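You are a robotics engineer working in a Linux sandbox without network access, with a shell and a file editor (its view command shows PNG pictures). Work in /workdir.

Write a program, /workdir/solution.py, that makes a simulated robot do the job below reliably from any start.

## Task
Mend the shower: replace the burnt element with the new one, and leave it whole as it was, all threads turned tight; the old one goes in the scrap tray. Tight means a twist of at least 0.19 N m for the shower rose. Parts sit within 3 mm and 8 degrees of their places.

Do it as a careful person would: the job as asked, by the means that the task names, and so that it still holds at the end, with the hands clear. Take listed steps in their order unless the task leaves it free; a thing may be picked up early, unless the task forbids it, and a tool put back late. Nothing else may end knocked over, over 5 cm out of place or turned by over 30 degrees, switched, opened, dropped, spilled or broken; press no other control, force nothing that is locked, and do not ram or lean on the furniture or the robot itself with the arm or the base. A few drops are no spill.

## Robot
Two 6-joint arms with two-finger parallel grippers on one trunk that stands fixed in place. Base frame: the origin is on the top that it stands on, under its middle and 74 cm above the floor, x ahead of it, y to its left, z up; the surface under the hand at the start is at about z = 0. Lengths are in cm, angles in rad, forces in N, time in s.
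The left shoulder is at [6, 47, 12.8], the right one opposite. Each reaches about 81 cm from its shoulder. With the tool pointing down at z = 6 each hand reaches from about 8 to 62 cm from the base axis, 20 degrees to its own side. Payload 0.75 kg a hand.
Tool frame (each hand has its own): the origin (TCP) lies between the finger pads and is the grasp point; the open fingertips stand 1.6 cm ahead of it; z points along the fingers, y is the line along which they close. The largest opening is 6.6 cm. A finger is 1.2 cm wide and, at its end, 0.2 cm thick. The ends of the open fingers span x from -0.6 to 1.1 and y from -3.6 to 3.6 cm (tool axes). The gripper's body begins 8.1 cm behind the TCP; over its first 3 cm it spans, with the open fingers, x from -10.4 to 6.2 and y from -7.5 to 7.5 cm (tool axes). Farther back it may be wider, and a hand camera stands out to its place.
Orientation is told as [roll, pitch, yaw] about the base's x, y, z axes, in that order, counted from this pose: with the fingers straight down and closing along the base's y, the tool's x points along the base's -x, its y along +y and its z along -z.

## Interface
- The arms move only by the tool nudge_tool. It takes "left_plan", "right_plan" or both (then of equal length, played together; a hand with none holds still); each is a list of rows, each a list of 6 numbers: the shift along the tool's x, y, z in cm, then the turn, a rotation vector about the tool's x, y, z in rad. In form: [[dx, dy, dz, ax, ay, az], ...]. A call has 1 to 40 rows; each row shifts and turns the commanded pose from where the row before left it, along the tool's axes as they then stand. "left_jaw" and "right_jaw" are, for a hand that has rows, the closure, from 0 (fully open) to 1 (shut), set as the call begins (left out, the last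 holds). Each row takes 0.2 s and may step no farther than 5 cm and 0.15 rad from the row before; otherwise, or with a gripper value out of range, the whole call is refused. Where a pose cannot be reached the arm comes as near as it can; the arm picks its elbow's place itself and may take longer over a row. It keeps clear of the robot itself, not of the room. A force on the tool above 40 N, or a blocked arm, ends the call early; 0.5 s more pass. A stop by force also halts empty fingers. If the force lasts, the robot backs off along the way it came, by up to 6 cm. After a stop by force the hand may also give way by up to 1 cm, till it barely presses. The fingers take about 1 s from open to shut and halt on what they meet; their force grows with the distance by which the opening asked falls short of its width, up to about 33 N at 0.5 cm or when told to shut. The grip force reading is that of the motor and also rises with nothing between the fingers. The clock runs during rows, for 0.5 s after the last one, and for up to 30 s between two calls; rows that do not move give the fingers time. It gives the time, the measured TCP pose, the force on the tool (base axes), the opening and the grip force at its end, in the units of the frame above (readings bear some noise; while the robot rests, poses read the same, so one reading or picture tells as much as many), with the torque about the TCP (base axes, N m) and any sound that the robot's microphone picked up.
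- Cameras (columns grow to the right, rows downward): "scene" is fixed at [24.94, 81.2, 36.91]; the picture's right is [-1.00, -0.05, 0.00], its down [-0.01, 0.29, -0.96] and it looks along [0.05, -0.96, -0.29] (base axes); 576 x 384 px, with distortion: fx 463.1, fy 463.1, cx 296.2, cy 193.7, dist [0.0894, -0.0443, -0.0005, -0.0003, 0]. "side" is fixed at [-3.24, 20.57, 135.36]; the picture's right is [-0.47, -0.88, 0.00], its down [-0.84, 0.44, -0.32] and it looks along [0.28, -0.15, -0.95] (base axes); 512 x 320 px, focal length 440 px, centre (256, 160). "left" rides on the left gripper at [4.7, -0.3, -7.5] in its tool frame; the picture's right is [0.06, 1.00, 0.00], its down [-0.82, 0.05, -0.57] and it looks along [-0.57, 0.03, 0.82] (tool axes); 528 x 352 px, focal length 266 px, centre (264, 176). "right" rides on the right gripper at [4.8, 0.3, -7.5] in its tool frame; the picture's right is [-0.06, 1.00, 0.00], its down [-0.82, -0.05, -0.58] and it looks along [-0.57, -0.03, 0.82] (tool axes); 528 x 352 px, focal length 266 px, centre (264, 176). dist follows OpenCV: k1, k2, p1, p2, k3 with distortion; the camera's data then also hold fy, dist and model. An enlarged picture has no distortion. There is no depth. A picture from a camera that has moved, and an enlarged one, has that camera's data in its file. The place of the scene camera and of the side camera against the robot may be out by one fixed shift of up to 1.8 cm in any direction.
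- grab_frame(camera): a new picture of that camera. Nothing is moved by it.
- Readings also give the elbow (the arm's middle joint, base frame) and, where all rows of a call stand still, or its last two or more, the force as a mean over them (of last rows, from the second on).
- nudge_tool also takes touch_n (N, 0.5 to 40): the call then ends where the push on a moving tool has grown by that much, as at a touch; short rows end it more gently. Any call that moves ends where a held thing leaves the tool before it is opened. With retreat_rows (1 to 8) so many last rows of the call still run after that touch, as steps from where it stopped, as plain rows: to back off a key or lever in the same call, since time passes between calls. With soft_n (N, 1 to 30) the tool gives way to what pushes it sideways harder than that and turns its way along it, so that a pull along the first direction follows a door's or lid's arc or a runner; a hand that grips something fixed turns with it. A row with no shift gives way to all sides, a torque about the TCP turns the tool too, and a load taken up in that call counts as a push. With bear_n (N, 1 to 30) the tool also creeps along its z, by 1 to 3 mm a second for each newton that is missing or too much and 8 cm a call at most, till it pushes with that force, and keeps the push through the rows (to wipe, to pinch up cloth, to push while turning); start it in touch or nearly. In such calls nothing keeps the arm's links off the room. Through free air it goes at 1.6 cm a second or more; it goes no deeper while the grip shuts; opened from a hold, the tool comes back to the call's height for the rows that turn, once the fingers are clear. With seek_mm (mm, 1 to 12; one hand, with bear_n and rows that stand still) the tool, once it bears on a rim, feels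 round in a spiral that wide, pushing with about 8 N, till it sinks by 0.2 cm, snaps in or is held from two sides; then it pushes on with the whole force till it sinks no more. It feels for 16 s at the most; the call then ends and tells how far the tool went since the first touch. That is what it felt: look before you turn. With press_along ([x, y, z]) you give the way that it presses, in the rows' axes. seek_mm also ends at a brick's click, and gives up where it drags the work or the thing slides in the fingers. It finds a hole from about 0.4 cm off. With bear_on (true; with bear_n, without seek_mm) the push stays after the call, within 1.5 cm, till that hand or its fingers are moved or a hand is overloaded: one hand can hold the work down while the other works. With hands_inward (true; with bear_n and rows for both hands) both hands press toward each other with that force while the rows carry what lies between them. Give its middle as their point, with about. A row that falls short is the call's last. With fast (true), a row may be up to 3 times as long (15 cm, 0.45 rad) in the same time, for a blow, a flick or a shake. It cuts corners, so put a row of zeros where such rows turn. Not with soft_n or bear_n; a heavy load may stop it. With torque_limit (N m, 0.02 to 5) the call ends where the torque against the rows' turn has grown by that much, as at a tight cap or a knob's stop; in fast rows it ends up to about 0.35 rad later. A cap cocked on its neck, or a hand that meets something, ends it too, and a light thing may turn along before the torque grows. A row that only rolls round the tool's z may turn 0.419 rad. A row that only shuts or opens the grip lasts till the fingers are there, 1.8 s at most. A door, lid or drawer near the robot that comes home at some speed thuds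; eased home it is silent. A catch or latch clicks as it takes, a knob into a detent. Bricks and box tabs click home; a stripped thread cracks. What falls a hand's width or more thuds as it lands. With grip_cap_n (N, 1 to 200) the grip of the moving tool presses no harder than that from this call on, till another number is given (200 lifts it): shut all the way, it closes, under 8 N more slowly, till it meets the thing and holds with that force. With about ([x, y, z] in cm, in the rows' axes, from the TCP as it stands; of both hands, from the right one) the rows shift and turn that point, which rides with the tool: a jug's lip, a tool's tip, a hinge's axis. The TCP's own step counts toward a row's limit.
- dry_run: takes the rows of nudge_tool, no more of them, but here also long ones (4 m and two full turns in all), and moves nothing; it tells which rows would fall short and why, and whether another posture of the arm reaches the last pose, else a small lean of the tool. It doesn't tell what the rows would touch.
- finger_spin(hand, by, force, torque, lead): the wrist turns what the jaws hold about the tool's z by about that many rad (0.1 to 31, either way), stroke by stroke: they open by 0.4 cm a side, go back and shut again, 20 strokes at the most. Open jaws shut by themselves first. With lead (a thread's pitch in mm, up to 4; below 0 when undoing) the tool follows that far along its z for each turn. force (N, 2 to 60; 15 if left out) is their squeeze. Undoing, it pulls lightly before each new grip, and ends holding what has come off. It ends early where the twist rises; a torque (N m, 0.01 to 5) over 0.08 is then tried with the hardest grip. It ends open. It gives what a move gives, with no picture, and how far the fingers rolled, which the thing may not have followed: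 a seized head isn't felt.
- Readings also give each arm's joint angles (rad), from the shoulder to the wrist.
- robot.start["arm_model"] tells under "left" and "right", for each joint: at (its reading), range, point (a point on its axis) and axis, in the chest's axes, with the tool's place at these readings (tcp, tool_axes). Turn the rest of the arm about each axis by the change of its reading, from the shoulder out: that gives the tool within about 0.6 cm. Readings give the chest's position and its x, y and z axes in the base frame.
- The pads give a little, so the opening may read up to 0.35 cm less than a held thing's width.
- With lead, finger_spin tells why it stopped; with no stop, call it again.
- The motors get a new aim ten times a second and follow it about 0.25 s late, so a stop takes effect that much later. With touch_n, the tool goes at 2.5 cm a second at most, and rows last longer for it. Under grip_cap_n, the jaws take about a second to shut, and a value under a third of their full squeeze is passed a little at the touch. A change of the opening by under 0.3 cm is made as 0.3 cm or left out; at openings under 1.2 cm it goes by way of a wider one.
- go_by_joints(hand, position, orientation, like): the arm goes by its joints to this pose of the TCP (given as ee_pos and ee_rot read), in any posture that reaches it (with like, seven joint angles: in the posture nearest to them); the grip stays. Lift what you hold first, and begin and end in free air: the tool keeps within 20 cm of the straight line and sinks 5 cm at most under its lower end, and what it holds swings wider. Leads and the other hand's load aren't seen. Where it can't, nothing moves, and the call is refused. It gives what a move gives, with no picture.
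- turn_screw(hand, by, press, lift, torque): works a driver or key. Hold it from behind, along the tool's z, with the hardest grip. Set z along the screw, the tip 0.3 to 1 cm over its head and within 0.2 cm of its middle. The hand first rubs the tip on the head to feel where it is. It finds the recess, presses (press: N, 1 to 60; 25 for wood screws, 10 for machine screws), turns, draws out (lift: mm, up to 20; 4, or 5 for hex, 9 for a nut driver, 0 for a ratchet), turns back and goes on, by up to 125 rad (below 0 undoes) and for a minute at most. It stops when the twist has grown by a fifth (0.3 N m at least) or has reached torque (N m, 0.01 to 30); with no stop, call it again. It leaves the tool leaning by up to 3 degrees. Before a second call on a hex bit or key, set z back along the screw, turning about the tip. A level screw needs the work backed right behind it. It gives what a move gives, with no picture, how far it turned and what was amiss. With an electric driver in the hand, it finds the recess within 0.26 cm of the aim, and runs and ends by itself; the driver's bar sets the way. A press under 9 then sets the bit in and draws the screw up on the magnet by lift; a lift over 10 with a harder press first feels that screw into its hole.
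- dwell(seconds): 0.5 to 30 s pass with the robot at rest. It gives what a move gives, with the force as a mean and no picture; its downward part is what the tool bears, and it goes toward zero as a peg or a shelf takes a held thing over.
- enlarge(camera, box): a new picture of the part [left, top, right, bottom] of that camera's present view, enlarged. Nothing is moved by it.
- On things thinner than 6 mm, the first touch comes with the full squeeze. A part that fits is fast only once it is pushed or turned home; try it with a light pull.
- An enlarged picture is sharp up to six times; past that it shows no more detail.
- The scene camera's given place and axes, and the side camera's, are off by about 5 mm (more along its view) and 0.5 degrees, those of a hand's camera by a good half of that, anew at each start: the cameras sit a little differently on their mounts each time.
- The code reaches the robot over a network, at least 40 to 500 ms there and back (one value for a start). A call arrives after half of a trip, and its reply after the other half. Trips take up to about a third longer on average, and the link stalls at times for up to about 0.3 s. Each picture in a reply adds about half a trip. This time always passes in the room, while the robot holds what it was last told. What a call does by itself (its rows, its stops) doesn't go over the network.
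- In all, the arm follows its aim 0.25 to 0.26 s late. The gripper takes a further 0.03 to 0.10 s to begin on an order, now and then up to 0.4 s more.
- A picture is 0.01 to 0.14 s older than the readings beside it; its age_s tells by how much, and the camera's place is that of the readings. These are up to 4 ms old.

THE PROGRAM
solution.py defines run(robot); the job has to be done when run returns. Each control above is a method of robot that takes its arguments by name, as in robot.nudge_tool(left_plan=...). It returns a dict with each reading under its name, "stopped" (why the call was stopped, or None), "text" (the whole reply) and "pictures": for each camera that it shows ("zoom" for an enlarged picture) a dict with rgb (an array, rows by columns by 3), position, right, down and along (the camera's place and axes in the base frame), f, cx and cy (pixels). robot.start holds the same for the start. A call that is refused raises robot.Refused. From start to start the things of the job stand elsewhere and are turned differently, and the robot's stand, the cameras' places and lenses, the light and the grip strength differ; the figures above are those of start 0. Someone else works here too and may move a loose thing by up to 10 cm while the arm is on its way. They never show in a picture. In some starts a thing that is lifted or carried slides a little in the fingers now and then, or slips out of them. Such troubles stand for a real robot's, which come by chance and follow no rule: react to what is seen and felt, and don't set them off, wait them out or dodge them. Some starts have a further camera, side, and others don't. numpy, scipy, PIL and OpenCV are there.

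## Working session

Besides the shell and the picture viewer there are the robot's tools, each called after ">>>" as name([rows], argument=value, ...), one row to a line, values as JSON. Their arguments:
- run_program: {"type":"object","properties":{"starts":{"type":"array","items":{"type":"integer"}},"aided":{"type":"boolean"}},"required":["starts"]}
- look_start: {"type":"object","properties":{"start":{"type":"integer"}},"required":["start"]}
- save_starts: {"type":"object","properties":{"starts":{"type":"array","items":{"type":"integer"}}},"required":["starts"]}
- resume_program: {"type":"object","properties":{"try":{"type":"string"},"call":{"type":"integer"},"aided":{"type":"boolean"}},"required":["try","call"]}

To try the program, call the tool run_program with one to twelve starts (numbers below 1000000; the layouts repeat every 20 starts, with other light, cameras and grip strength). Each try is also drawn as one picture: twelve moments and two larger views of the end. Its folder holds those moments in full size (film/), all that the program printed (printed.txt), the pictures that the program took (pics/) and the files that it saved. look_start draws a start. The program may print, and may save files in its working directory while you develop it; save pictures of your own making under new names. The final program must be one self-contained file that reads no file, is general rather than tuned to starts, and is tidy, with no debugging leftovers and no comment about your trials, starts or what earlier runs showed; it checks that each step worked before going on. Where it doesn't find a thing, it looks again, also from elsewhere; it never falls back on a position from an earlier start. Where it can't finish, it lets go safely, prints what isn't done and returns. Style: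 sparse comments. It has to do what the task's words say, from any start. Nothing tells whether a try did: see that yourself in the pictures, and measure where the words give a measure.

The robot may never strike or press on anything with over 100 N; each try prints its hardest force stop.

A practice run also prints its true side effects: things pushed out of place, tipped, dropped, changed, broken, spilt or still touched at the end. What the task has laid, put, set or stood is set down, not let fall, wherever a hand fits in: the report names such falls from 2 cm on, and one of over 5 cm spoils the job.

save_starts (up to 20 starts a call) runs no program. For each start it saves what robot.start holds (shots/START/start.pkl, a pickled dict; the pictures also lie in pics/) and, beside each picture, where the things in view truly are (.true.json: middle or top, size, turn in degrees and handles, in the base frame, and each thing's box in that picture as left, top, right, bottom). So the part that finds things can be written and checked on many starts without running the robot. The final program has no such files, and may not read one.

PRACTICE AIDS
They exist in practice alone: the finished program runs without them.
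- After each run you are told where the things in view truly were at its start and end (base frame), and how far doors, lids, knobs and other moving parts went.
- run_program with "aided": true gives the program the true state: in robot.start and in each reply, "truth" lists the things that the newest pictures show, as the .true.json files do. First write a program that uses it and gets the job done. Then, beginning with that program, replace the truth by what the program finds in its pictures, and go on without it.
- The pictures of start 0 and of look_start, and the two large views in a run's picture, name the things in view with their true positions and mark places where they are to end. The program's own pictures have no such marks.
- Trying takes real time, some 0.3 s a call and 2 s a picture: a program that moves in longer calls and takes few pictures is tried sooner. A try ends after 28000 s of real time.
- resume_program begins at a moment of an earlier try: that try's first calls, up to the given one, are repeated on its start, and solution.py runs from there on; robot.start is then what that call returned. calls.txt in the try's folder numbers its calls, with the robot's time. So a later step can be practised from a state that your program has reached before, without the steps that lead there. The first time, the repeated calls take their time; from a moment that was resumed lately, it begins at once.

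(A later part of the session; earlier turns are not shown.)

```bash
cd /workdir && cat src/a_geom.py src/b_view.py src/c_shapes.py
```

```text
"""Mends an electric shower: swaps its burnt element for the new one.

Lengths are in cm. Poses are 4x4 matrices. The hand cameras find every part by
fitting its known outline to the picture.
"""
import contextlib
import itertools
import re

import cv2
import numpy as np
from scipy import ndimage
from scipy.optimize import least_squares
from scipy.spatial import cKDTree
from scipy.spatial.transform import Rotation

X, Y, Z = np.eye(3)
TOOL_DOWN = np.diag([-1.0, 1.0, -1.0])


class Trouble(Exception):
    """A step did not work."""


class Lost(Trouble):
    """A thing is not in the hand, or not where it was."""

    def __init__(self, thing):
        super().__init__(f'lost the {thing.name}')
        self.thing = thing


# ---------------------------------------------------------------- geometry

def rot(vector):
    return cv2.Rodrigues(np.asarray(vector, float).reshape(3))[0]


def rotvec(matrix):
    return Rotation.from_matrix(matrix[:3, :3]).as_rotvec()


def frame(place=(0, 0, 0), axes=np.eye(3)):
    T = np.eye(4)
    T[:3, :3], T[:3, 3] = axes, place
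    return T


def inv(T):
    return frame(-T[:3, :3].T @ T[:3, 3], T[:3, :3].T)


def apply(T, points):
    return np.asarray(points, float) @ T[:3, :3].T + T[:3, 3]


def twist(x):
    return frame(x[:3], rot(x[3:6]))


def untwist(T):
    return np.r_[T[:3, 3], rotvec(T)]


def nearest_rotation(matrix):
    u, _, v = np.linalg.svd(matrix)
    return u @ v


def offset(a, b):
    """Shift and turn, in the base's axes, from pose a to pose b."""
    return np.r_[b[:3, 3] - a[:3, 3], rotvec(b[:3, :3] @ a[:3, :3].T)]


def moved(T, by):
    return frame(T[:3, 3] + by[:3], rot(by[3:]) @ T[:3, :3])


def shifted(T, by):
    return frame(T[:3, 3] + by, T[:3, :3])


def unit(v):
    return v / np.maximum(np.linalg.norm(v, axis=-1, keepdims=True), 1e-9)


def length(v):
    return float(np.linalg.norm(v))


def wrap(angle, period=2 * np.pi):
    return (angle + period / 2) % period - period / 2


def heading(v):
    return float(np.arctan2(v[1], v[0]))


def level(angle):
    return np.array([np.cos(angle), np.sin(angle), 0.0])


def angle_between(a, b):
    return float(np.arccos(np.clip(unit(a) @ unit(b), -1, 1)))


def turn_onto(a, b):
    """The smallest rotation that takes direction a to direction b."""
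    return rot(unit(np.cross(a, b)) * angle_between(a, b))


def tool_axes(azimuth, lean=0.0, roll=0.0):
    """Fingers down, their tips swung by lean toward azimuth, then rolled."""
    return rot(Z * azimuth) @ rot(-Y * lean) @ TOOL_DOWN @ rot(Z * roll)


# ---------------------------------------------------------------- pictures

def camera_pose(picture):
    axes = np.array([picture[k] for k in ('right', 'down', 'along')]).T
    return frame(picture['position'], nearest_rotation(axes))


class View:
    """A picture and the pose of its camera (x right, y down, z along)."""

    def __init__(self, picture, pose=None):
        self.rgb = np.asarray(picture['rgb'])
        self.height, self.width = self.rgb.shape[:2]
        self.f = picture['f']
        self.centre = np.array([picture['cx'], picture['cy']]) - 0.5
        self.dist = picture.get('dist')
        self.pose = camera_pose(picture) if pose is None else pose
        self.hidden = np.zeros((self.height, self.width), bool)
        self.log = np.log(cv2.GaussianBlur(self.rgb.astype(np.float32), (0, 0), 0.8) + 15)
        self._slopes = self._responses = None

    def project(self, points):
        p = apply(inv(self.pose), points)
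        xy = p[..., :2] / np.maximum(p[..., 2:], 0.1)
        if self.dist is not None:
            r2 = np.minimum((xy ** 2).sum(-1, keepdims=True), 1)
            xy = xy * (1 + self.dist[0] * r2 + self.dist[1] * r2 ** 2)
        return self.centre + self.f * xy

    def rays(self, pixels):
        xy = (np.asarray(pixels, float) - self.centre) / self.f
        if self.dist is not None:
            r2 = (xy ** 2).sum(-1, keepdims=True)
            xy = xy / (1 + self.dist[0] * r2 + self.dist[1] * r2 ** 2)
        return unit(np.concatenate([xy, np.ones_like(xy[..., :1])], -1)) @ self.pose[:3, :3].T

    def on_plane(self, pixels, z):
        rays, eye = self.rays(pixels), self.pose[:3, 3]
        return eye + rays * (z - eye[2]) / np.minimum(rays[..., 2:], -0.02)

    def scale_at(self, point):
        """Pixels per cm at that point."""
        return self.f / max(apply(inv(self.pose), point)[2], 1.0)

    def shows(self, pixels, margin=2):
        u, v = np.rint(pixels[..., 0]).astype(int), np.rint(pixels[..., 1]).astype(int)
        inside = (u >= margin) & (u < self.width - margin) & (v >= margin) & (v < self.height - margin)
        return inside & ~self.hidden[np.clip(v, 0, self.height - 1), np.clip(u, 0, self.width - 1)]

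    def sample(self, image, pixels):
        grid = np.asarray(pixels, np.float32).reshape(-1, pixels.shape[-2], 2)
        out = cv2.remap(image, grid, None, cv2.INTER_LINEAR, borderMode=cv2.BORDER_REPLICATE)
        return out.reshape(pixels.shape[:-1] + image.shape[2:])

    def slopes(self):
        """Picture gradients of brightness and of two colour contrasts."""
        if self._slopes is None:
            r, g, b = cv2.split(self.log)
            soft = [cv2.GaussianBlur(c, (0, 0), 1.0) for c in (2 * (r - g), 1.2 * (r + g - 2 * b))]
            image = cv2.merge([(r + g + b) / 3] + soft)
            self._slopes = [cv2.Sobel(image, cv2.CV_32F, dx, 1 - dx, scale=0.125) for dx in (1, 0)]
        return self._slopes

    def responses(self):
        """Half-size, widened maps of edge strength: 16 signed directions, then 8 unsigned."""
        if self._responses is None:
            gx, gy = self.slopes()
            maps = [None] * 24
            for k in range(8):
                nx, ny, _ = level(k * np.pi / 8).astype(np.float32)
                across, along = gx * nx + gy * ny, gy * nx - gx * ny
                strength = np.sqrt((across ** 2).sum(-1)) - 0.9 * np.sqrt((along ** 2).sum(-1))
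                strength = np.maximum(strength, 0) * ~self.hidden
                strength /= strength + 0.02
                for index, keep in ((k, across[..., 0] > 0), (k + 8, across[..., 0] < 0), (k + 16, True)):
                    wide = cv2.dilate(strength * keep, np.ones((5, 5), np.uint8))
                    maps[index] = cv2.GaussianBlur(wide, (0, 0), 1.5)[::2, ::2]
            self._responses = maps
        return self._responses

    def tint(self):
        r, g, b = cv2.split(cv2.GaussianBlur(self.log, (0, 0), 1.0))
        return cv2.merge([r - g, b - g])

    def bare(self, table_tint):
        """The pixels that show the bare table: smooth patches of its tint, and their shaded rims."""
        steep, tint = np.sqrt(sum(g ** 2 for g in self.slopes()).sum(-1)), self.tint() - table_tint
        patches, count = ndimage.label((steep < 0.025) & ~self.hidden)
        sizes = np.bincount(patches.ravel(), minlength=count + 1)
        means = [np.bincount(patches.ravel(), tint[..., k].ravel()) / np.maximum(sizes, 1) for k in (0, 1)]
        table = (np.hypot(*means) < 0.09) & (sizes > 60) & (np.arange(count + 1) > 0)
        apart = np.linalg.norm(tint, axis=-1)
        return ndimage.binary_dilation(table[patches] & (apart < 0.2), iterations=9,
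                                       mask=(apart < 0.11) & (steep < 0.07) & ~self.hidden)

    def hide(self, points, grow=0):
        """Marks the convex outline of these points as covered."""
        mask = np.zeros(self.hidden.shape, np.uint8)
        hull = cv2.convexHull(np.clip(self.project(points), -9000, 9000).astype(np.int32))
        cv2.fillConvexPoly(mask, hull, 1)
        if grow:
            cv2.polylines(mask, [hull], True, 1, 2 * int(grow) + 1)
        self.hidden |= mask > 0


# ---------------------------------------------------------------- outline fitting
# An edge is an array of rows: point, tangent, direction toward its brighter side (or zeros).

def segment(a, b, count, bright=(0, 0, 0)):
    a, b = np.array(a, float), np.array(b, float)
    points = a + (np.arange(count)[:, None] + 0.5) / count * (b - a)
    return np.hstack([points, np.tile(np.r_[unit(b - a), bright], (count, 1))])


def ring(radius, z, count, bright=0, centre=(0, 0)):
    """bright is +1 where the outside is the brighter, -1 for the inside."""
    a = np.arange(count) * 2 * np.pi / count
    out = np.c_[np.cos(a), np.sin(a), 0 * a]
    return np.hstack([out * radius + [*centre, z], np.cross(Z, out), out * bright])


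def flanks(eye, low, high, count, bright=0, centre=(0, 0)):
    """The two outline edges of a cone from (radius, z) low to high, as seen from eye."""
    (r0, z0), (r1, z1) = low, high
    middle = np.array([*centre, 0.0])
    eye = eye - middle
    cosine = (r0 + (r1 - r0) / (z1 - z0) * (eye[2] - z0)) / max(length(eye[:2]), 1e-6)
    if abs(cosine) > 0.97:
        return np.zeros((0, 9))
    sides = [level(heading(eye) + s * np.arccos(cosine)) for s in (1, -1)]
    return np.vstack([segment(middle + d * r0 + Z * z0, middle + d * r1 + Z * z1, count, d * bright)
                      for d in sides])


def box_edges(eye, low, high, spacing, rounding=0.0, bright=0):
    """The edges of a box that face the eye; of a rounded box, only its outline."""
    edges, ends = [np.zeros((0, 9))], np.array([np.add(low, rounding), np.subtract(high, rounding)])
    facing = np.array([eye < ends[0], eye > ends[1]])
    for k in range(3):
        i, j = (k + 1) % 3, (k + 2) % 3
        for si, sj in ((0, 0), (0, 1), (1, 0), (1, 1)):
            faces = int(facing[si, i]) + int(facing[sj, j])
            if faces == 1 or (faces == 2 and not rounding):
                a, b = ends.copy()
                a[i], a[j] = b[i], b[j] = ends[si, i], ends[sj, j]
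                out = unit(np.cross(b - a, eye - a))
                out *= np.sign(out @ (a - ends.mean(0)))
                a, b = a + 0.04 * (b - a) + rounding * out, b - 0.04 * (b - a) + rounding * out
                edges.append(segment(a, b, max(2, int(length(b - a) / spacing)), out * bright))
    return np.vstack(edges)


def in_lathe(points, profile, centre=(0, 0)):
    """Whether points lie inside a solid of revolution given by (radius, z) pairs."""
    radii, heights = np.array(profile).T
    radius = np.hypot(points[..., 0] - centre[0], points[..., 1] - centre[1])
    return radius < np.interp(points[..., 2], heights, radii, left=0, right=0)


def in_box(points, low, high):
    return np.all((points > low) & (points < high), -1)


def unhidden(edges, eye, solid, reach):
    steps = 0.12 + reach * np.linspace(0, 1, 48) ** 1.5
    path = edges[:, None, :3] + unit(eye - edges[:, :3])[:, None] * steps[:, None]
    return edges[~solid(path).any(1)]


def outline(view, model, pose):
    """The model's visible edges with their pixels, normals and expected contrast signs."""
    edges = model(apply(inv(pose), view.pose[:3, 3]))
    pixels = view.project(apply(pose, edges[:, :3]))
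    along = view.project(apply(pose, edges[:, :3] + 0.01 * edges[:, 3:6])) - pixels
    normals = unit(along[:, ::-1] * [1, -1])
    toward = view.project(apply(pose, edges[:, :3] + 0.01 * edges[:, 6:9])) - pixels
    return edges, pixels, normals, np.sign((toward * normals).sum(1))


def contrast(view, pixels, normals, signs):
    """Edge strength across the normals; pixels has one row of places for each edge point."""
    gx, gy = (view.sample(g, pixels) for g in view.slopes())
    nx, ny = normals[:, 0, None, None], normals[:, 1, None, None]
    across, along = gx * nx + gy * ny, gy * nx - gx * ny
    strength = np.linalg.norm(across, axis=-1) - 0.7 * np.linalg.norm(along, axis=-1)
    wrong = across[..., 0] * signs[:, None] < 0
    return np.where(wrong | ~view.shows(pixels), 0, np.maximum(strength, 0))


def match_edges(view, model, pose, reach):
    """Looks for each visible edge point within reach pixels across the edge."""
    edges, pixels, normals, signs = outline(view, model, pose)
    seen = view.shows(pixels, 3)
    edges, pixels, normals, signs = edges[seen], pixels[seen], normals[seen], signs[seen]
    if not len(edges):
        return edges, pixels, normals, np.zeros(0)
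    steps = np.arange(-reach - 1, reach + 1.01, 0.5)
    c = contrast(view, pixels[:, None] + normals[:, None] * steps[:, None], normals, signs)
    before, here, after = c[:, :-2], c[:, 1:-1], c[:, 2:]
    merit = here / (here + 0.04) * np.exp(-0.5 * (steps[1:-1] / reach) ** 2)
    merit[(here < before) | (here < after)] = 0
    rows, best = np.arange(len(c)), merit.argmax(1)
    b, h, a = before[rows, best], here[rows, best], after[rows, best]
    offset = steps[1:-1][best] + 0.25 * np.clip((a - b) / np.maximum(2 * h - a - b, 1e-6), -1, 1)
    weights = np.where((merit[rows, best] > 0) & (h > 0.008), h / (h + 0.02), 0)
    return edges, pixels + normals * offset[:, None], normals, weights


class Fit:
    """A fitted pose, the share of its outline that the picture bears out, and how well it is fixed."""

    def __init__(self, pose, support=0.0, count=0, information=None):
        self.pose, self.support, self.count, self.information = pose, support, count, information


def fit_outline(view, model, pose, spread, reaches=(8, 5, 3, 2), prior=None):
    """Refines a pose on the picture's edges; spread is how far it may be from prior, in its own axes."""
    prior = pose if prior is None else prior
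    spread = np.asarray(spread, float)
    for reach in reaches:
        edges, found, normals, weights = match_edges(view, model, pose, reach)
        if np.count_nonzero(weights) < 10:
            return Fit(pose)
        for _ in range(4):
            def misses(x):
                return ((view.project(apply(pose @ twist(x), edges[:, :3])) - found) * normals).sum(1)
            miss = misses(np.zeros(6))
            slope = np.array([misses(step) - miss for step in np.eye(6) * 1e-4]).T * 1e4
            w = 0.5 * weights / (1 + (miss / (0.35 * reach)) ** 2) ** 2
            normal = slope.T @ (slope * w[:, None]) + np.diag(spread ** -2)
            pull = slope.T @ (w * miss) + untwist(inv(prior) @ pose) / spread ** 2
            pose = pose @ twist(-np.linalg.solve(normal, pull))
    edges, found, normals, weights = match_edges(view, model, pose, 2)
    if len(edges) < 10:
        return Fit(pose)
    miss = ((view.project(apply(pose, edges[:, :3])) - found) * normals).sum(1)
    return Fit(pose, float(np.mean((weights > 0.4) & (abs(miss) < 1.3))), len(edges), normal)


def search_outline(view, model, poses, reach, keep=3):
    """Slides each pose across the picture by up to reach cm; gives the best placings."""
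    maps, results = view.responses(), []
    height, width = maps[0].shape
    for pose in poses:
        _, pixels, normals, signs = outline(view, model, pose)
        if len(pixels) < 10:
            continue
        span = int(min(reach * view.scale_at(pose[:3, 3]) / 2, 90)) + 1
        facing = normals * np.where(signs == 0, 1, signs)[:, None]
        kinds = np.rint(np.arctan2(facing[:, 1], facing[:, 0]) * 8 / np.pi).astype(int) % 16
        kinds = np.where(signs == 0, 16 + kinds % 8, kinds)
        score = np.zeros((2 * span + 1, 2 * span + 1), np.float32)
        corners = np.rint(np.clip(pixels, -9000, 9000) / 2).astype(int) - span
        for (u, v), kind in zip(corners, kinds):
            u0, u1 = max(u, 0), min(u + 2 * span + 1, width)
            v0, v1 = max(v, 0), min(v + 2 * span + 1, height)
            if u0 < u1 and v0 < v1:
                score[v0 - v:v1 - v, u0 - u:u1 - u] += maps[kind][v0:v1, u0:u1]
        move = 2.0 * (np.array(np.unravel_index(score.argmax(), score.shape))[::-1] - span)
        eye, spot = view.pose[:3, 3], view.project(pose[:3, 3])
        swing = turn_onto(view.rays(spot), view.rays(spot + move))
        results.append((score.max() / len(pixels), frame(eye + swing @ (pose[:3, 3] - eye), pose[:3, :3])))
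    return [pose for _, pose in sorted(results, key=lambda r: -r[0])[:keep]]


def locate(view, model, poses, reach, spread, keep=4, prior=None):
    """The best fit of the model within reach of any of these poses."""
    guesses = search_outline(view, model, poses, reach, keep) + (poses if len(poses) == 1 else [])
    fits = [fit_outline(view, model, pose, spread, (12, 8, 5, 3, 2), prior) for pose in guesses]
    return max(fits, key=lambda fit: fit.support * fit.count ** 0.2, default=Fit(np.eye(4)))


# ---------------------------------------------------------------- the fingers (tool frame)

def finger_corners(opening, side):
    """Upper and lower corner of the tip, and far points on the lower and the outer edge."""
    corners = np.array([[0.6, 0, 1.6], [0.6, 0.17, 1.6], [-0.384, 0, 1.6],
                        [-1.879, 0.416, -2.5], [1.132, 1.474, -1.2]])
    return (corners + Y * opening / 2) * [1, side, 1]


def fingers_model(opening):
    def edges(eye):
        parts = []
        for side in (1, -1):
            top, outer, low, low_far, outer_far = finger_corners(opening, side)
            parts += [segment(0.88 * top + 0.12 * low, 0.88 * low + 0.12 * top, 12, -side * Y),
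                      segment(0.96 * low + 0.04 * low_far, low_far, 24, -side * Y),
                      segment(0.95 * outer + 0.05 * outer_far, outer_far, 24, X + 0.3 * Z)]
        return np.vstack(parts)
    return edges


def hide_fingers(view, tool, opening):
    for side in (1, -1):
        top, outer, low, low_far, outer_far = finger_corners(opening, side)
        wedge = [top, outer, low, low + 1.5 * (low_far - low), outer + 2.2 * (outer_far - outer)]
        root = [(x, side * (opening / 2 + y), -4.6) for x in (-2.55, 2.7) for y in (1.0, 8)]
        for points in (wedge, root):
            view.hide(apply(tool, points), grow=2 + view.f / 200)


# ---------------------------------------------------------------- the shower (frame: under its axis, x along the pipe)

BOARD = np.array([[-6.17, -7.44, 0.31], [13.38, 7.44, 2.03]])
PIPE = frame((0, 0, 5.13), rot(Y * np.pi / 2))
PIPE_RADIUS, PIPE_END = 1.08, 13.5
BODY = [(3.5, 1.8), (4.97, 4.5), (4.97, 7.4)]
SEAT = 7.5
ROSE = [(5.04, 0.0), (5.04, 1.49), (2.74, 5.17), (2.74, 7.2)]
NECK_OUTER, NECK_INNER, NECK_TOP, FLOOR = 4.59, 4.21, 8.68, 7.6
PEDESTAL, PEDESTAL_TOP = 1.78, 8.78
HOLE_RADIUS, PIN_SPACING, PIN_RADIUS, PIN_LENGTH = 0.24, 0.75, 0.18, 0.89
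FOOT = np.array([[-0.55, -1.29, 0.0], [0.55, 1.29, 0.61]])
CORE = [(0.65, 0.5), (0.65, 0.95), (0.9, 1.0), (0.9, 3.65), (0.97, 3.7), (0.97, 4.47)]
TRAY, TRAY_FLOOR = np.array([[-5.0, -6.5, 0.0], [5.0, 6.5, 3.0]]), 0.4
CUP = [(2.1, 0.0), (2.1, 6.29), (1.95, 6.45)]


def placed(edges, pose):
    R = pose[:3, :3].T
    return np.hstack([apply(pose, edges[:, :3]), edges[:, 3:6] @ R, edges[:, 6:] @ R])


def slim(profile, by=0.04):
    return [(r - by, min(z, profile[-1][1] - by)) for r, z in profile]


class Shape:
    """edges(eye) gives the candidate edges, inside(points) tells what hides them."""

    def __init__(self, edges, inside, size):
        self.edges, self.inside, self.size = edges, inside, size

    def __call__(self, eye):
        return unhidden(self.edges(eye), eye, self.inside, self.size)

    def at(self, pose):
        back = inv(pose)
        return Shape(lambda eye: placed(self.edges(apply(back, eye)), pose),
                     lambda points: self.inside(apply(back, points)), self.size)

    def blank(self):
        """The shape as a mere cover, with no edges of its own."""
        return Shape(lambda eye: np.zeros((0, 9)), self.inside, self.size)

    def __add__(self, other):
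        return Shape(lambda eye: np.vstack([self.edges(eye), other.edges(eye)]),
                     lambda points: self.inside(points) | other.inside(points), max(self.size, other.size))


def base_edges(eye):
    return np.vstack([box_edges(eye, *BOARD, 1.0),
                      placed(flanks(apply(inv(PIPE), eye), (PIPE_RADIUS, 5.5), (PIPE_RADIUS, PIPE_END), 10, -1), PIPE),
                      flanks(eye, (5.01, 4.5), (5.01, 7.2), 5, -1)])


def in_base(points):
    pipe = [(PIPE_RADIUS - 0.05, 0), (PIPE_RADIUS - 0.05, PIPE_END)]
    return (in_box(points, BOARD[0] + 0.05, BOARD[1] - 0.05) | in_lathe(points, BODY)
            | in_lathe(apply(inv(PIPE), points), pipe))


def rose_edges(eye):
    skirt, shoulder, neck, top = ROSE
    return np.vstack([ring(*shoulder, 48), ring(*neck, 32), ring(*top, 40), flanks(eye, shoulder, neck, 10, -1),
                      flanks(eye, (neck[0], neck[1] + 0.2), (top[0], top[1] - 0.3), 6),
                      flanks(eye, skirt, shoulder, 4, -1)])


def socket_edges(eye):
    holes = [ring(HOLE_RADIUS, PEDESTAL_TOP, 12, 1, (0, side * PIN_SPACING)) for side in (1, -1)]
    return np.vstack([ring(NECK_OUTER, NECK_TOP, 48, -1), ring(NECK_INNER, NECK_TOP, 72, 1),
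                      ring(PEDESTAL, NECK_TOP, 24, -1), ring(PEDESTAL, FLOOR, 16, 1)] + holes)


def in_socket(points):
    radius, z = np.hypot(points[..., 0], points[..., 1]), points[..., 2]
    wall = (radius > NECK_INNER + 0.04) & (radius < NECK_OUTER - 0.04) & (z < NECK_TOP - 0.04)
    return (z > 7) & (wall | (radius < PEDESTAL - 0.04) & (z < NECK_TOP - 0.04))


def cup_edges(eye):
    foot, shoulder, top = CUP
    return np.vstack([ring(*foot, 48), ring(*shoulder, 40), flanks(eye, foot, shoulder, 20)])


def element_edges(eye):
    low, high = CORE[-2:]
    edges = [box_edges(eye, *FOOT, 0.17, 0.12), flanks(eye, (low[0], low[1] + 0.1), (high[0], high[1] - 0.1), 6),
             ring(*low, 24), ring(high[0] - 0.03, high[1], 24)]
    for pin in ((0, PIN_SPACING), (0, -PIN_SPACING)):
        edges += [flanks(eye, (PIN_RADIUS, 0.15 - PIN_LENGTH), (PIN_RADIUS, -0.08), 6, 0, pin),
                  ring(0.1, -PIN_LENGTH, 6, 0, pin)]
    return np.vstack(edges)


def in_element(points):
    pin = [(PIN_RADIUS - 0.03, 0.08 - PIN_LENGTH), (PIN_RADIUS - 0.03, 0)]
    return (in_box(points, FOOT[0] + 0.08, FOOT[1] - 0.08) | in_lathe(points, slim(CORE))
            | in_lathe(points, pin, (0, PIN_SPACING)) | in_lathe(points, pin, (0, -PIN_SPACING)))


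BASE_SHAPE = Shape(base_edges, in_base, 14) + Shape(socket_edges, in_socket, 10)
ROSE_SHAPE = Shape(rose_edges, lambda points: in_lathe(points, slim(ROSE)), 12)
CUP_SHAPE = Shape(cup_edges, lambda points: in_lathe(points, slim(CUP)), 8)
ELEMENT_SHAPE = Shape(element_edges, in_element, 4)
TRAY_SHAPE = Shape(lambda eye: box_edges(eye, *TRAY, 0.4, 0.2), lambda points: in_box(points, 0, 0), 1)
```

```bash
cd /workdir && cat src/d_chain.py src/d_room.py src/e_arm.py
```

```text
# ---------------------------------------------------------------- kinematics

def angle_about(axis, a, b):
    """The turn about axis that takes a toward b."""
    return float(np.arctan2(np.cross(a, b) @ axis, a @ b - (a @ axis) * (b @ axis)))


class Chain:
    """One arm's six joints, from the robot's own description of them."""

    def __init__(self, model, chest):
        self.used = [i for i, axis in enumerate(model['axis']) if any(axis)]
        self.limits = np.array(model['range'])[self.used]
        self.axes = unit(np.array(model['axis'])[self.used])
        self.points = np.array(model['point'])[self.used] + chest
        self.tool = frame(np.array(model['tcp']) + chest, nearest_rotation(np.array(model['tool_axes']).T))
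        self.tool, self.axes, self.points = self.links(-np.array(model['at'])[self.used])
        self.shoulder, self.elbow, self.wrist = self.points[[1, 2, 4]]
        self.wrist_in_tool = apply(inv(self.tool), self.wrist)
        self.roll_sense = np.sign(self.axes[5] @ self.tool[:3, 2])

    def links(self, q):
        """The tool's pose and each joint's axis and place."""
        T, axes, points = np.eye(4), [], []
        for axis, point, angle in zip(self.axes, self.points, q):
            axes.append(T[:3, :3] @ axis)
            points.append(apply(T, point))
            R = rot(axis * angle)
            T = T @ frame(point - R @ point, R)
        return T @ self.tool, np.array(axes), np.array(points)

    def forward(self, q):
        return self.links(q)[0]

    def jacobian(self, q):
        T, axes, points = self.links(q)
        return np.vstack([np.cross(axes, T[:3, 3] - points).T, axes.T])

    def inverse(self, T):
        """Joint angles with the elbow up and the wrist bent down, or None if out of reach."""
        upper, fore = self.elbow - self.shoulder, self.wrist - self.elbow
        reach = apply(T, self.wrist_in_tool) - self.shoulder
        cosine = (reach @ reach - upper @ upper - fore @ fore) / (2 * length(upper) * length(fore))
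        if abs(cosine) > 1:
            return None
        a = self.axes
        q = np.zeros(6)
        q[2] = np.arccos(cosine) - angle_about(a[2], upper, fore)
        q[0] = angle_about(a[0], np.cross(a[1], Z), reach)
        q[1] = angle_about(a[1], upper + rot(a[2] * q[2]) @ fore, rot(-a[0] * q[0]) @ reach)
        arm = rot(a[0] * q[0]) @ rot(a[1] * q[1]) @ rot(a[2] * q[2])
        wrist = arm.T @ T[:3, :3] @ self.tool[:3, :3].T
        q[4] = angle_between(a[5], wrist @ a[5])
        q[3] = angle_about(a[3], np.cross(a[4], a[5]), wrist @ a[5])
        rest = rot(-a[4] * q[4]) @ rot(-a[3] * q[3]) @ wrist
        q[5] = angle_about(a[5], a[4], rest @ a[4])
        return self.refine(T, q, 1)

    def refine(self, T, q, rounds=3):
        """The joint angles near q that give this pose."""
        weights = np.array([1, 1, 1, 20, 20, 20.0])
        for _ in range(rounds):
            J, miss = self.jacobian(q) * weights[:, None], offset(self.forward(q), T) * weights
            q = q + np.linalg.solve(J.T @ J + 0.01 * np.eye(6), J.T @ miss)
        return q

    def margin(self, q):
        """How far the posture is from the joints' stops, a straight elbow and a straight wrist."""
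        return min((q - self.limits[:, 0]).min(), (self.limits[:, 1] - q).min(), q[2] - 0.25, q[4] - 0.2)


# ---------------------------------------------------------------- what the hands must keep clear of

def lattice(low, high, spacing):
    axes = [np.linspace(a, b, int((b - a) / spacing) + 2) for a, b in zip(low, high)]
    return np.stack(np.meshgrid(*axes), -1).reshape(-1, len(axes))


HOUSING = np.vstack([lattice((-4, -7.5, -11), (3, 7.5, -8.1), 3), lattice((-10.4, -3, -12), (-4, 3, -8.1), 3),
                     lattice((3, -3, -11), (6.2, 3, -7.5), 3)])
FINGER = np.array([(x, y, 1.6 - back) for back in (0, 1, 2, 3.5, 5, 6.5, 8)
                   for x in (-0.4 - 0.37 * back, 0.6 + 0.2 * back) for y in (0.1 * back, 0.17 + 0.45 * back)])


def hand_points(opening):
    finger = FINGER + Y * opening / 2
    return np.vstack([HOUSING, finger, finger * [1, -1, 1]])


def post(centre, radius, top):
    def distance(points):
        sides = np.c_[np.linalg.norm(points[:, :2] - centre[:2], axis=1) - radius, points[:, 2] - top]
        return np.linalg.norm(np.maximum(sides, 0), axis=1) + np.minimum(sides.max(1), 0)
    return distance


def slab(pose, low, high):
    def distance(points):
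        local = apply(inv(pose), points)
        sides = np.maximum(np.subtract(low, local), local - high)
        return np.linalg.norm(np.maximum(sides, 0), axis=1) + np.minimum(sides.max(1), 0)
    return distance


def cloud(centres, radius):
    tree = cKDTree(centres)
    return lambda points: tree.query(points)[0] - radius


class Room:
    """Named solids, each a function from points to their distances."""

    def __init__(self):
        self.solids = {'table': lambda points: points[:, 2], 'trunk': post(np.zeros(2), 5.5, 45)}

    def distance(self, points, but=()):
        return min(solid(points).min() for name, solid in self.solids.items() if name not in but)


class TableMap:
    """The cells of the table top that some picture has shown bare."""

    CELL = 0.4
    CORNER = np.array([0.0, -52.0])
    PLACES = np.stack(np.meshgrid(np.arange(160) * CELL + CORNER[0], np.arange(250) * CELL + CORNER[1], [0.0],
                                  indexing='ij'), -1)[:, :, 0]

    def __init__(self):
        self.bare = np.zeros(self.PLACES.shape[:2], bool)

    def note(self, view, bare):
        pixels, local = view.project(self.PLACES), apply(inv(view.pose), self.PLACES)
        steep = np.linalg.norm(local, axis=-1) < 1.8 * view.pose[2, 3]
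        self.bare |= steep & (local[..., 2] > 1) & view.shows(pixels) & (view.sample(bare * np.float32(1), pixels) > 0.9)

    def room_around(self, known=()):
        """A function that gives the free radius round points; what the known solids cover counts as free."""
        free, places = self.bare.copy(), self.PLACES.reshape(-1, 3) + Z
        for solid, rim in known:
            free |= (solid(places) < rim).reshape(free.shape)
        free = ~ndimage.binary_opening(~free, np.ones((3, 3)), border_value=1)
        radius = ndimage.distance_transform_edt(np.pad(free, 1))[1:-1, 1:-1] * self.CELL
        return lambda points: ndimage.map_coordinates(radius, ((points[:, :2] - self.CORNER) / self.CELL).T, order=1)

    def clutter(self, known, height=2.0):
        """A solid for the low things that stand wherever the table was not seen bare."""
        room = self.room_around(known)
        return lambda points: np.hypot(room(points), np.maximum(points[:, 2] - height, 0))


# ---------------------------------------------------------------- how far the tools are from their readings

def cross_matrix(v):
    return np.cross(np.eye(3), v)


def lever(arm):
    """Maps a shift and a turn about one point to those of another point, arm away from it."""
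    M = np.eye(6)
    M[:3, 3:] = -cross_matrix(arm)
    return M


def both(R):
    return np.kron(np.eye(2), R)


class Bias:
    """A Gaussian process over the tools' reading errors, fed by sightings of the fixed shower."""

    LOCAL = np.array([0.08] * 3 + [0.005] * 3) ** 2
    DRIFT = np.array([0.05] * 3 + [0.003] * 3) ** 2
    NOISE = np.array([0.015] * 3 + [0.002] * 3) ** 2
    SHOWER = np.array([1.5, 1.5, 0, 0, 0, 0.04])

    def __init__(self):
        self.shower, self.sightings, self.weights = None, [], None

    def effects(self, arm, q):
        """How the shower's place and each arm's flaws show in this tool's pose."""
        T = arm.chain.forward(q)
        wrist = T[:3, :3] @ rot(-arm.chain.roll_sense * q[5] * Z)
        own = np.hstack([arm.chain.jacobian(q) * [0.025, 0.025, 0.025, 0.05, 0.03, 0.05],
                         np.eye(6)[:, :3] * 0.6, both(wrist)[:, 3:] * 0.025,
                         both(T[:3, :3]) * ([0.06] * 3 + [0.006] * 3)])
        return np.hstack([lever(T[:3, 3] - self.shower[:3, 3]) * self.SHOWER,
                          own * (arm.hand == 'left'), own * (arm.hand == 'right')])

    def kinship(self, arm, q, number):
        """Covariance with each sighting of what the flaws leave unexplained."""
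        near = np.exp(-0.5 * (((self.postures - q) / [0.5, 0.4, 0.5, 0.6, 0.6, 2.5]) ** 2).sum(1))
        recent = np.exp(-abs(np.arange(len(near)) - number) / 2)
        return (near * (self.hands == arm.hand))[:, None] * (self.LOCAL + self.DRIFT * recent[:, None])

    def add(self, arm, fit):
        """fit is the shower as seen while the arm stands where it is."""
        if self.shower is None:
            self.shower = frame(fit.pose[:3, 3] * [1, 1, 0], rot(Z * heading(fit.pose[:3, 0])))
        tool = inv(fit.pose) @ arm.pose
        to_tool = lever(tool[:3, 3])
        self.sightings.append((arm, arm.q, arm.read, tool, 6 * to_tool @ np.linalg.inv(fit.information) @ to_tool.T))
        self.sightings = self.sightings[:12] + self.sightings[12:][-30:]
        self.update()

    def update(self):
        arms, postures, reads, tools, doubts = zip(*self.sightings)
        self.hands, self.postures = np.array([arm.hand for arm in arms]), np.array(postures)
        R, effects = both(self.shower[:3, :3]), np.vstack(list(map(self.effects, arms, postures)))
        K = effects @ effects.T
        for i, (arm, q, doubt) in enumerate(zip(arms, postures, doubts)):
            K[6 * i:6 * i + 6] += np.hstack([np.diag(k) for k in self.kinship(arm, q, i)])
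            K[6 * i:6 * i + 6, 6 * i:6 * i + 6] += R @ doubt @ R.T + np.diag(self.NOISE)
        errors = [offset(read, self.shower @ tool) for read, tool in zip(reads, tools)]
        self.weights = np.linalg.solve(K, np.concatenate(errors)).reshape(-1, 6)
        self.flaws = effects.T @ self.weights.ravel()

    def recentre(self):
        """Puts the shower where the sightings so far say that it stands."""
        self.shower = moved(self.shower, -self.SHOWER * self.flaws[:6])
        self.update()

    def at(self, arm, q):
        if self.weights is None:
            return np.zeros(6)
        local = self.kinship(arm, q, len(self.weights) - 1) * self.weights
        return self.effects(arm, q) @ self.flaws + local.sum(0)


# ---------------------------------------------------------------- an arm

FULL_OPENING, BLOCKED = 6.6, 19
LIFTS = [(0.1, 0), (0, 0.1), (0.1, 0.1), (0.2, 0.1), (0.1, 0.2), (0.2, 0.2), (0.3, 0.3), (0.45, 0.45)]


class Arm:
    """Moves one arm by its joints, taking up their play, and closes the loop on the readings."""

    PLAY = np.array([0.003, 0.015, 0.007, 0.004, 0.004, 0.003])
    STIFFNESS = np.array([50.0, 280.0, 250.0, 14.0, 45.0, 12.0]) * 100

    def __init__(self, robot, hand, bias, room):
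        self.robot, self.hand, self.bias, self.room = robot, hand, bias, room
        self.chain = Chain(robot.start['arm_model'][hand], np.array(robot.start['chest position']))
        self.sound, self.held, self.table_tint = None, None, None
        self.take(robot.start)
        self.aim, self.slack, self.strain = self.q, np.zeros(6), np.zeros(6)
        self.given_mount = self.mount = inv(self.read) @ camera_pose(robot.start['pictures'][hand])

    def take(self, reply):
        self.opening, self.force, self.torque = (
            np.array(reply[f'{self.hand}_{key}'], float) for key in ('grip_width', 'contact_force', 'ft_torque'))
        axes = Rotation.from_euler('xyz', reply[f'{self.hand}_ee_rot']).as_matrix() @ TOOL_DOWN
        self.read = frame(reply[f'{self.hand}_ee_pos'], axes)
        self.q = self.chain.refine(self.read, np.array(reply[f'{self.hand}_joint angles'])[self.chain.used])
        self.stopped = reply.get('stopped') or next((reply[key] for key in reply if 'out of reach' in key), None)
        self.sound = ([self.sound] + re.findall('snap|pop', str(reply.get('heard'))))[-1]

    @property
    def pose(self):
        """Where the tool truly is, as far as known."""
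        return moved(self.read, self.bias.at(self, self.q))

    def joints_for(self, pose):
        q = self.chain.inverse(moved(pose, -self.bias.at(self, self.q)))
        for _ in range(2):
            q = None if q is None else self.chain.inverse(moved(pose, -self.bias.at(self, q)))
        return q

    def command(self, aims, pace=1.0, jaw=None, rest=1, **options):
        """Leads the aim through these joint angles."""
        poses = [self.chain.forward(self.aim)]
        for a, b in zip([self.aim] + aims, aims):
            fine = [self.chain.forward(a + (b - a) * s) for s in np.linspace(0, 1, 9)]
            moves = np.array([offset(u, v) for u, v in zip(fine, fine[1:])])
            size = 8 * max(np.linalg.norm(moves[:, :3], axis=1).max() / 4,
                           np.linalg.norm(moves[:, 3:], axis=1).max() / 0.14)
            count = int(size / pace) + 1
            poses += [self.chain.forward(a + (b - a) * (k + 1) / count) for k in range(count)]
        rows = [untwist(inv(a) @ b).tolist() for a, b in zip(poses, poses[1:])] + [[0.0] * 6] * rest
        if jaw is not None:
            options[f'{self.hand}_jaw'] = jaw
        before, change = self.q, (aims[-1] - self.aim if aims else 0)
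        self.aim = self.aim + change
        for first in range(0, len(rows), 40):
            self.take(self.robot.nudge_tool(**{f'{self.hand}_plan': rows[first:first + 40]}, **options))
            if self.stopped:
                self.aim, self.slack, self.strain = self.q, self.PLAY * [0, 1, 1, 0, 0, 0], np.zeros(6)
            if self.held and self.opening < 0.6 * self.held.width:
                thing, self.held = self.held, None
                thing.last_seen = apply(self.pose @ thing.grip, thing.middle)
                raise Lost(thing)
            if self.stopped:
                return False
        lag = self.slack + self.strain + change - (self.q - before)
        self.slack = np.clip(lag, -self.PLAY, self.PLAY)
        self.strain = lag - self.slack
        return True

    def step(self, dq, **options):
        """Turns the joints by dq, the play taken up first."""
        sense = np.clip(dq / 0.002, -1, 1)
        take_up = abs(sense) * (np.sign(dq) * self.PLAY - self.slack)
        return self.command([self.aim + take_up, self.aim + take_up + dq], **options)

    def facing(self, point):
        """The azimuth of a point as seen from the shoulder."""
        return heading(point - self.chain.shoulder)

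    def body(self, q, opening):
        """Points on the hand and its load, and along the middle of the wrist and forearm."""
        T, _, joints = self.chain.links(q)
        T = moved(T, self.bias.at(self, q))
        limbs = np.vstack([np.linspace(apply(T, -14 * Z), joints[4], 3), np.linspace(joints[4], joints[2], 8)])
        load = [apply(self.held.grip, self.held.points)] if self.held else []
        return apply(T, np.vstack([hand_points(opening)] + load)), limbs

    def gap(self, q, opening=None, but=()):
        """How far the arm and what it holds are from the things in the room."""
        hand, limbs = self.body(q, self.opening if opening is None else opening)
        but = (self.hand, *but)
        return min(self.room.distance(hand, but), self.room.distance(limbs, but) - 5)

    def stand(self):
        """Enters the arm, as it stands, among the things that the other one avoids."""
        self.room.solids[self.hand] = cloud(np.vstack(self.body(self.q, self.opening)), 5)

    def reaches(self, pose, gap=None, margin=0.03, **options):
        q = self.joints_for(pose)
        return q is not None and self.chain.margin(q) > margin and (gap is None or self.gap(q, **options) > gap)

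    def route(self, goal):
        """Joint angles to go through so that the arm keeps clear on its way to the goal."""
        ends = [(self.chain.forward(q)[:3, 3], self.gap(q) - 0.3) for q in (self.q, goal)]

        def clear(a, b, gap):
            for q in np.linspace(a, b, int(np.abs((b - a) * [30, 30, 25, 12, 12, 6]).max()) + 3)[1:]:
                place = self.chain.forward(q)[:3, 3]
                wanted = min(gap, *(has + 0.15 * length(place - end) for end, has in ends))
                if self.chain.margin(q) < -0.05 or self.gap(q) < wanted:
                    return False
            return True

        def raised(q, by):
            return q - by * np.array([0, 1, 0, 0, 0, 0])

        start, chance = self.q, np.random.default_rng(0)
        ways = [[]] + [[raised(start, a), raised(goal, b)] for a, b in LIFTS]
        for k in range(60):
            between = start + (goal - start) * chance.choice([0, 0.5, 1], 6) + chance.normal(0, 0.005 * k, 6)
            ways.append([raised(start, 0.15), raised(between, 0.25), raised(goal, 0.15)])
        for gap, way in itertools.product((2.5, 1.2, 0.3), ways):
            if all(clear(a, b, gap) for a, b in zip([start] + way, way + [goal])):
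                return way + [goal]
        raise Trouble(f'no clear way for the {self.hand} arm')

    def travel(self, pose, pace=1.0, **options):
        """Goes to a pose through free air."""
        for _ in range(3):
            goal = self.joints_for(pose)
            if goal is None:
                raise Trouble(f'the {self.hand} arm cannot reach a pose')
            way, lead = self.route(goal), self.aim - self.q - self.slack
            last = np.sign(goal - ([self.q] + way)[-2]) * self.PLAY
            arrived = self.command([q + lead for q in way[:-1]] + [goal + lead + last], pace, **options)
            self.strain = np.zeros(6)
            if arrived and np.abs(self.q - goal).max() < 0.08:
                return
        raise Trouble(f'the {self.hand} arm is held up on its way')

    def correction(self, pose):
        """The joint change toward a nearby pose; small ones spare the sticky shoulder."""
        miss = offset(self.pose, pose)
        dq = self.chain.refine(moved(self.read, miss), self.q) - self.q
        if abs(dq[1]) < 0.004 and self.slack[1] * np.sign(dq[1]) < 0.7 * self.PLAY[1]:
            weights = np.array([1, 1, 1, 4, 4, 4.0])
            J = self.chain.jacobian(self.q) * weights[:, None] * [1, 0, 1, 1, 1, 1]
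            dq = np.linalg.solve(J.T @ J + 0.5 * np.eye(6), J.T @ (miss * weights))
        return dq

    def steer(self, pose, pace=1.0):
        """One step toward a nearby pose; tells whether the way was free."""
        self.strain = np.zeros(6)
        free = self.step(self.correction(pose), pace=pace)
        if self.force[2] > BLOCKED and pose[2, 3] < self.pose[2, 3]:
            self.ease()
            return False
        return free

    def settle(self, pose, within, tries):
        """Homes in on a nearby pose in free air; its height matters less."""
        for _ in range(tries):
            miss = offset(self.pose, pose)
            if length(miss[:3] * [1, 1, 0.45]) < within and length(miss[3:]) < 0.02 + within / 12:
                break
            if not self.steer(pose):
                break

    def slide(self, pose, stride=1.0):
        """Goes straight to a pose, stride by stride, steering back onto the line."""
        start = self.pose
        way = offset(start, pose)
        count = int(max(length(way[:3]), 15 * length(way[3:])) / stride) + 1
        return all(self.steer(moved(start, way * (k + 1) / count), 0.3) for k in range(count))

    def push(self, force, pace=0.1):
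        """Adds this force, in N, to what the tool presses with, and hardly tilts it."""
        return self.step(self.chain.jacobian(self.q)[:3].T @ force / self.STIFFNESS, pace=pace)

    def shift(self, by, pace=0.1):
        """Moves the aim straight on by this much, whatever holds the tool back."""
        return self.step(self.chain.refine(shifted(self.chain.forward(self.aim), by), self.aim) - self.aim, pace=pace)

    def roll_to(self, angle, **options):
        """Turns the last joint alone; angles grow clockwise as seen along the fingers."""
        return self.step(np.eye(6)[5] * (self.chain.roll_sense * angle - self.q[5]), **options)

    @property
    def roll(self):
        return self.chain.roll_sense * self.q[5]

    def ease(self, share=1.0):
        """Takes off what the tool presses with, or a share of it."""
        return self.command([self.aim - share * (self.strain + self.slack)], pace=0.3)

    def open(self, width=FULL_OPENING):
        return self.command([], jaw=float(np.clip(1 - width / FULL_OPENING, 0, 1)), rest=3, grip_cap_n=200)

    def shut(self, force=200):
        self.command([], jaw=1.0, rest=6, grip_cap_n=force)
        return float(self.opening)

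    def look(self, points=None, border=12):
        """A picture from the hand's camera, enlarged on these points."""
        if points is None:
            picture = self.robot.grab_frame(camera=self.hand)['pictures'][self.hand]
        else:
            whole = View(self.robot.start['pictures'][self.hand], self.pose @ self.mount)
            pixels, size = whole.project(points), np.array([whole.width, whole.height])
            low, high = np.clip(pixels.min(0) - border, 0, size), np.clip(pixels.max(0) + border, 0, size)
            half = size / 2 * np.clip(((high - low) / size).max(), 0.17, 1)
            middle = np.clip((low + high) / 2, half, size - half)
            box = [int(round(v)) for v in (*(middle - half), *(middle + half))]
            picture = self.robot.enlarge(camera=self.hand, box=box)['pictures']['zoom']
        self.read = camera_pose(picture) @ inv(self.given_mount)
        self.q = self.chain.refine(self.read, self.q, 1)
        view = View(picture, self.pose @ self.mount)
        hide_fingers(view, self.pose, self.opening)
        return view

    def vantage(self, target, distance, azimuth, tilt):
        """A pose from which the camera sees the target past the fingers and their load, about as asked."""
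        swing, sight = wrap(self.facing(target) - azimuth), unit(Z - 0.31 * X + 0.5 * Y * bool(self.held))
        changes = lattice((0, -3, -1), (4, 3, 2), 1.01)
        for turn, steeper, farther in sorted(changes, key=lambda c: abs(c) @ [1, 1.1, 1.3]):
            axes = tool_axes(azimuth + swing * turn / 4, tilt - 0.3 + 0.15 * steeper)
            place = target - axes @ (self.mount[:3, 3] + distance * (1 + 0.12 * farther) * sight)
            if self.reaches(frame(place, axes), 2.5):
                return frame(place, axes)
        return None

    def calibrate(self):
        """Finds how the camera sits on the hand from the outline of the fingers."""
        picture = self.robot.enlarge(camera=self.hand, box=[114, 70, 414, 270])['pictures']['zoom']
        given = self.given_mount = inv(self.read) @ camera_pose(picture)
        depths = [frame(given[:3, 2] * depth) for depth in np.arange(-1.8, 1.9, 0.2)]
        fit = locate(View(picture, given), fingers_model(self.opening), depths, 1.4,
                     [0.5] * 3 + [0.005] * 3, prior=np.eye(4))
        self.mount = inv(fit.pose) @ given if fit.support > 0.7 else given
        self.table_tint = np.median(self.look().tint()[:80].reshape(-1, 2), 0)
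        return fit.support > 0.85
```

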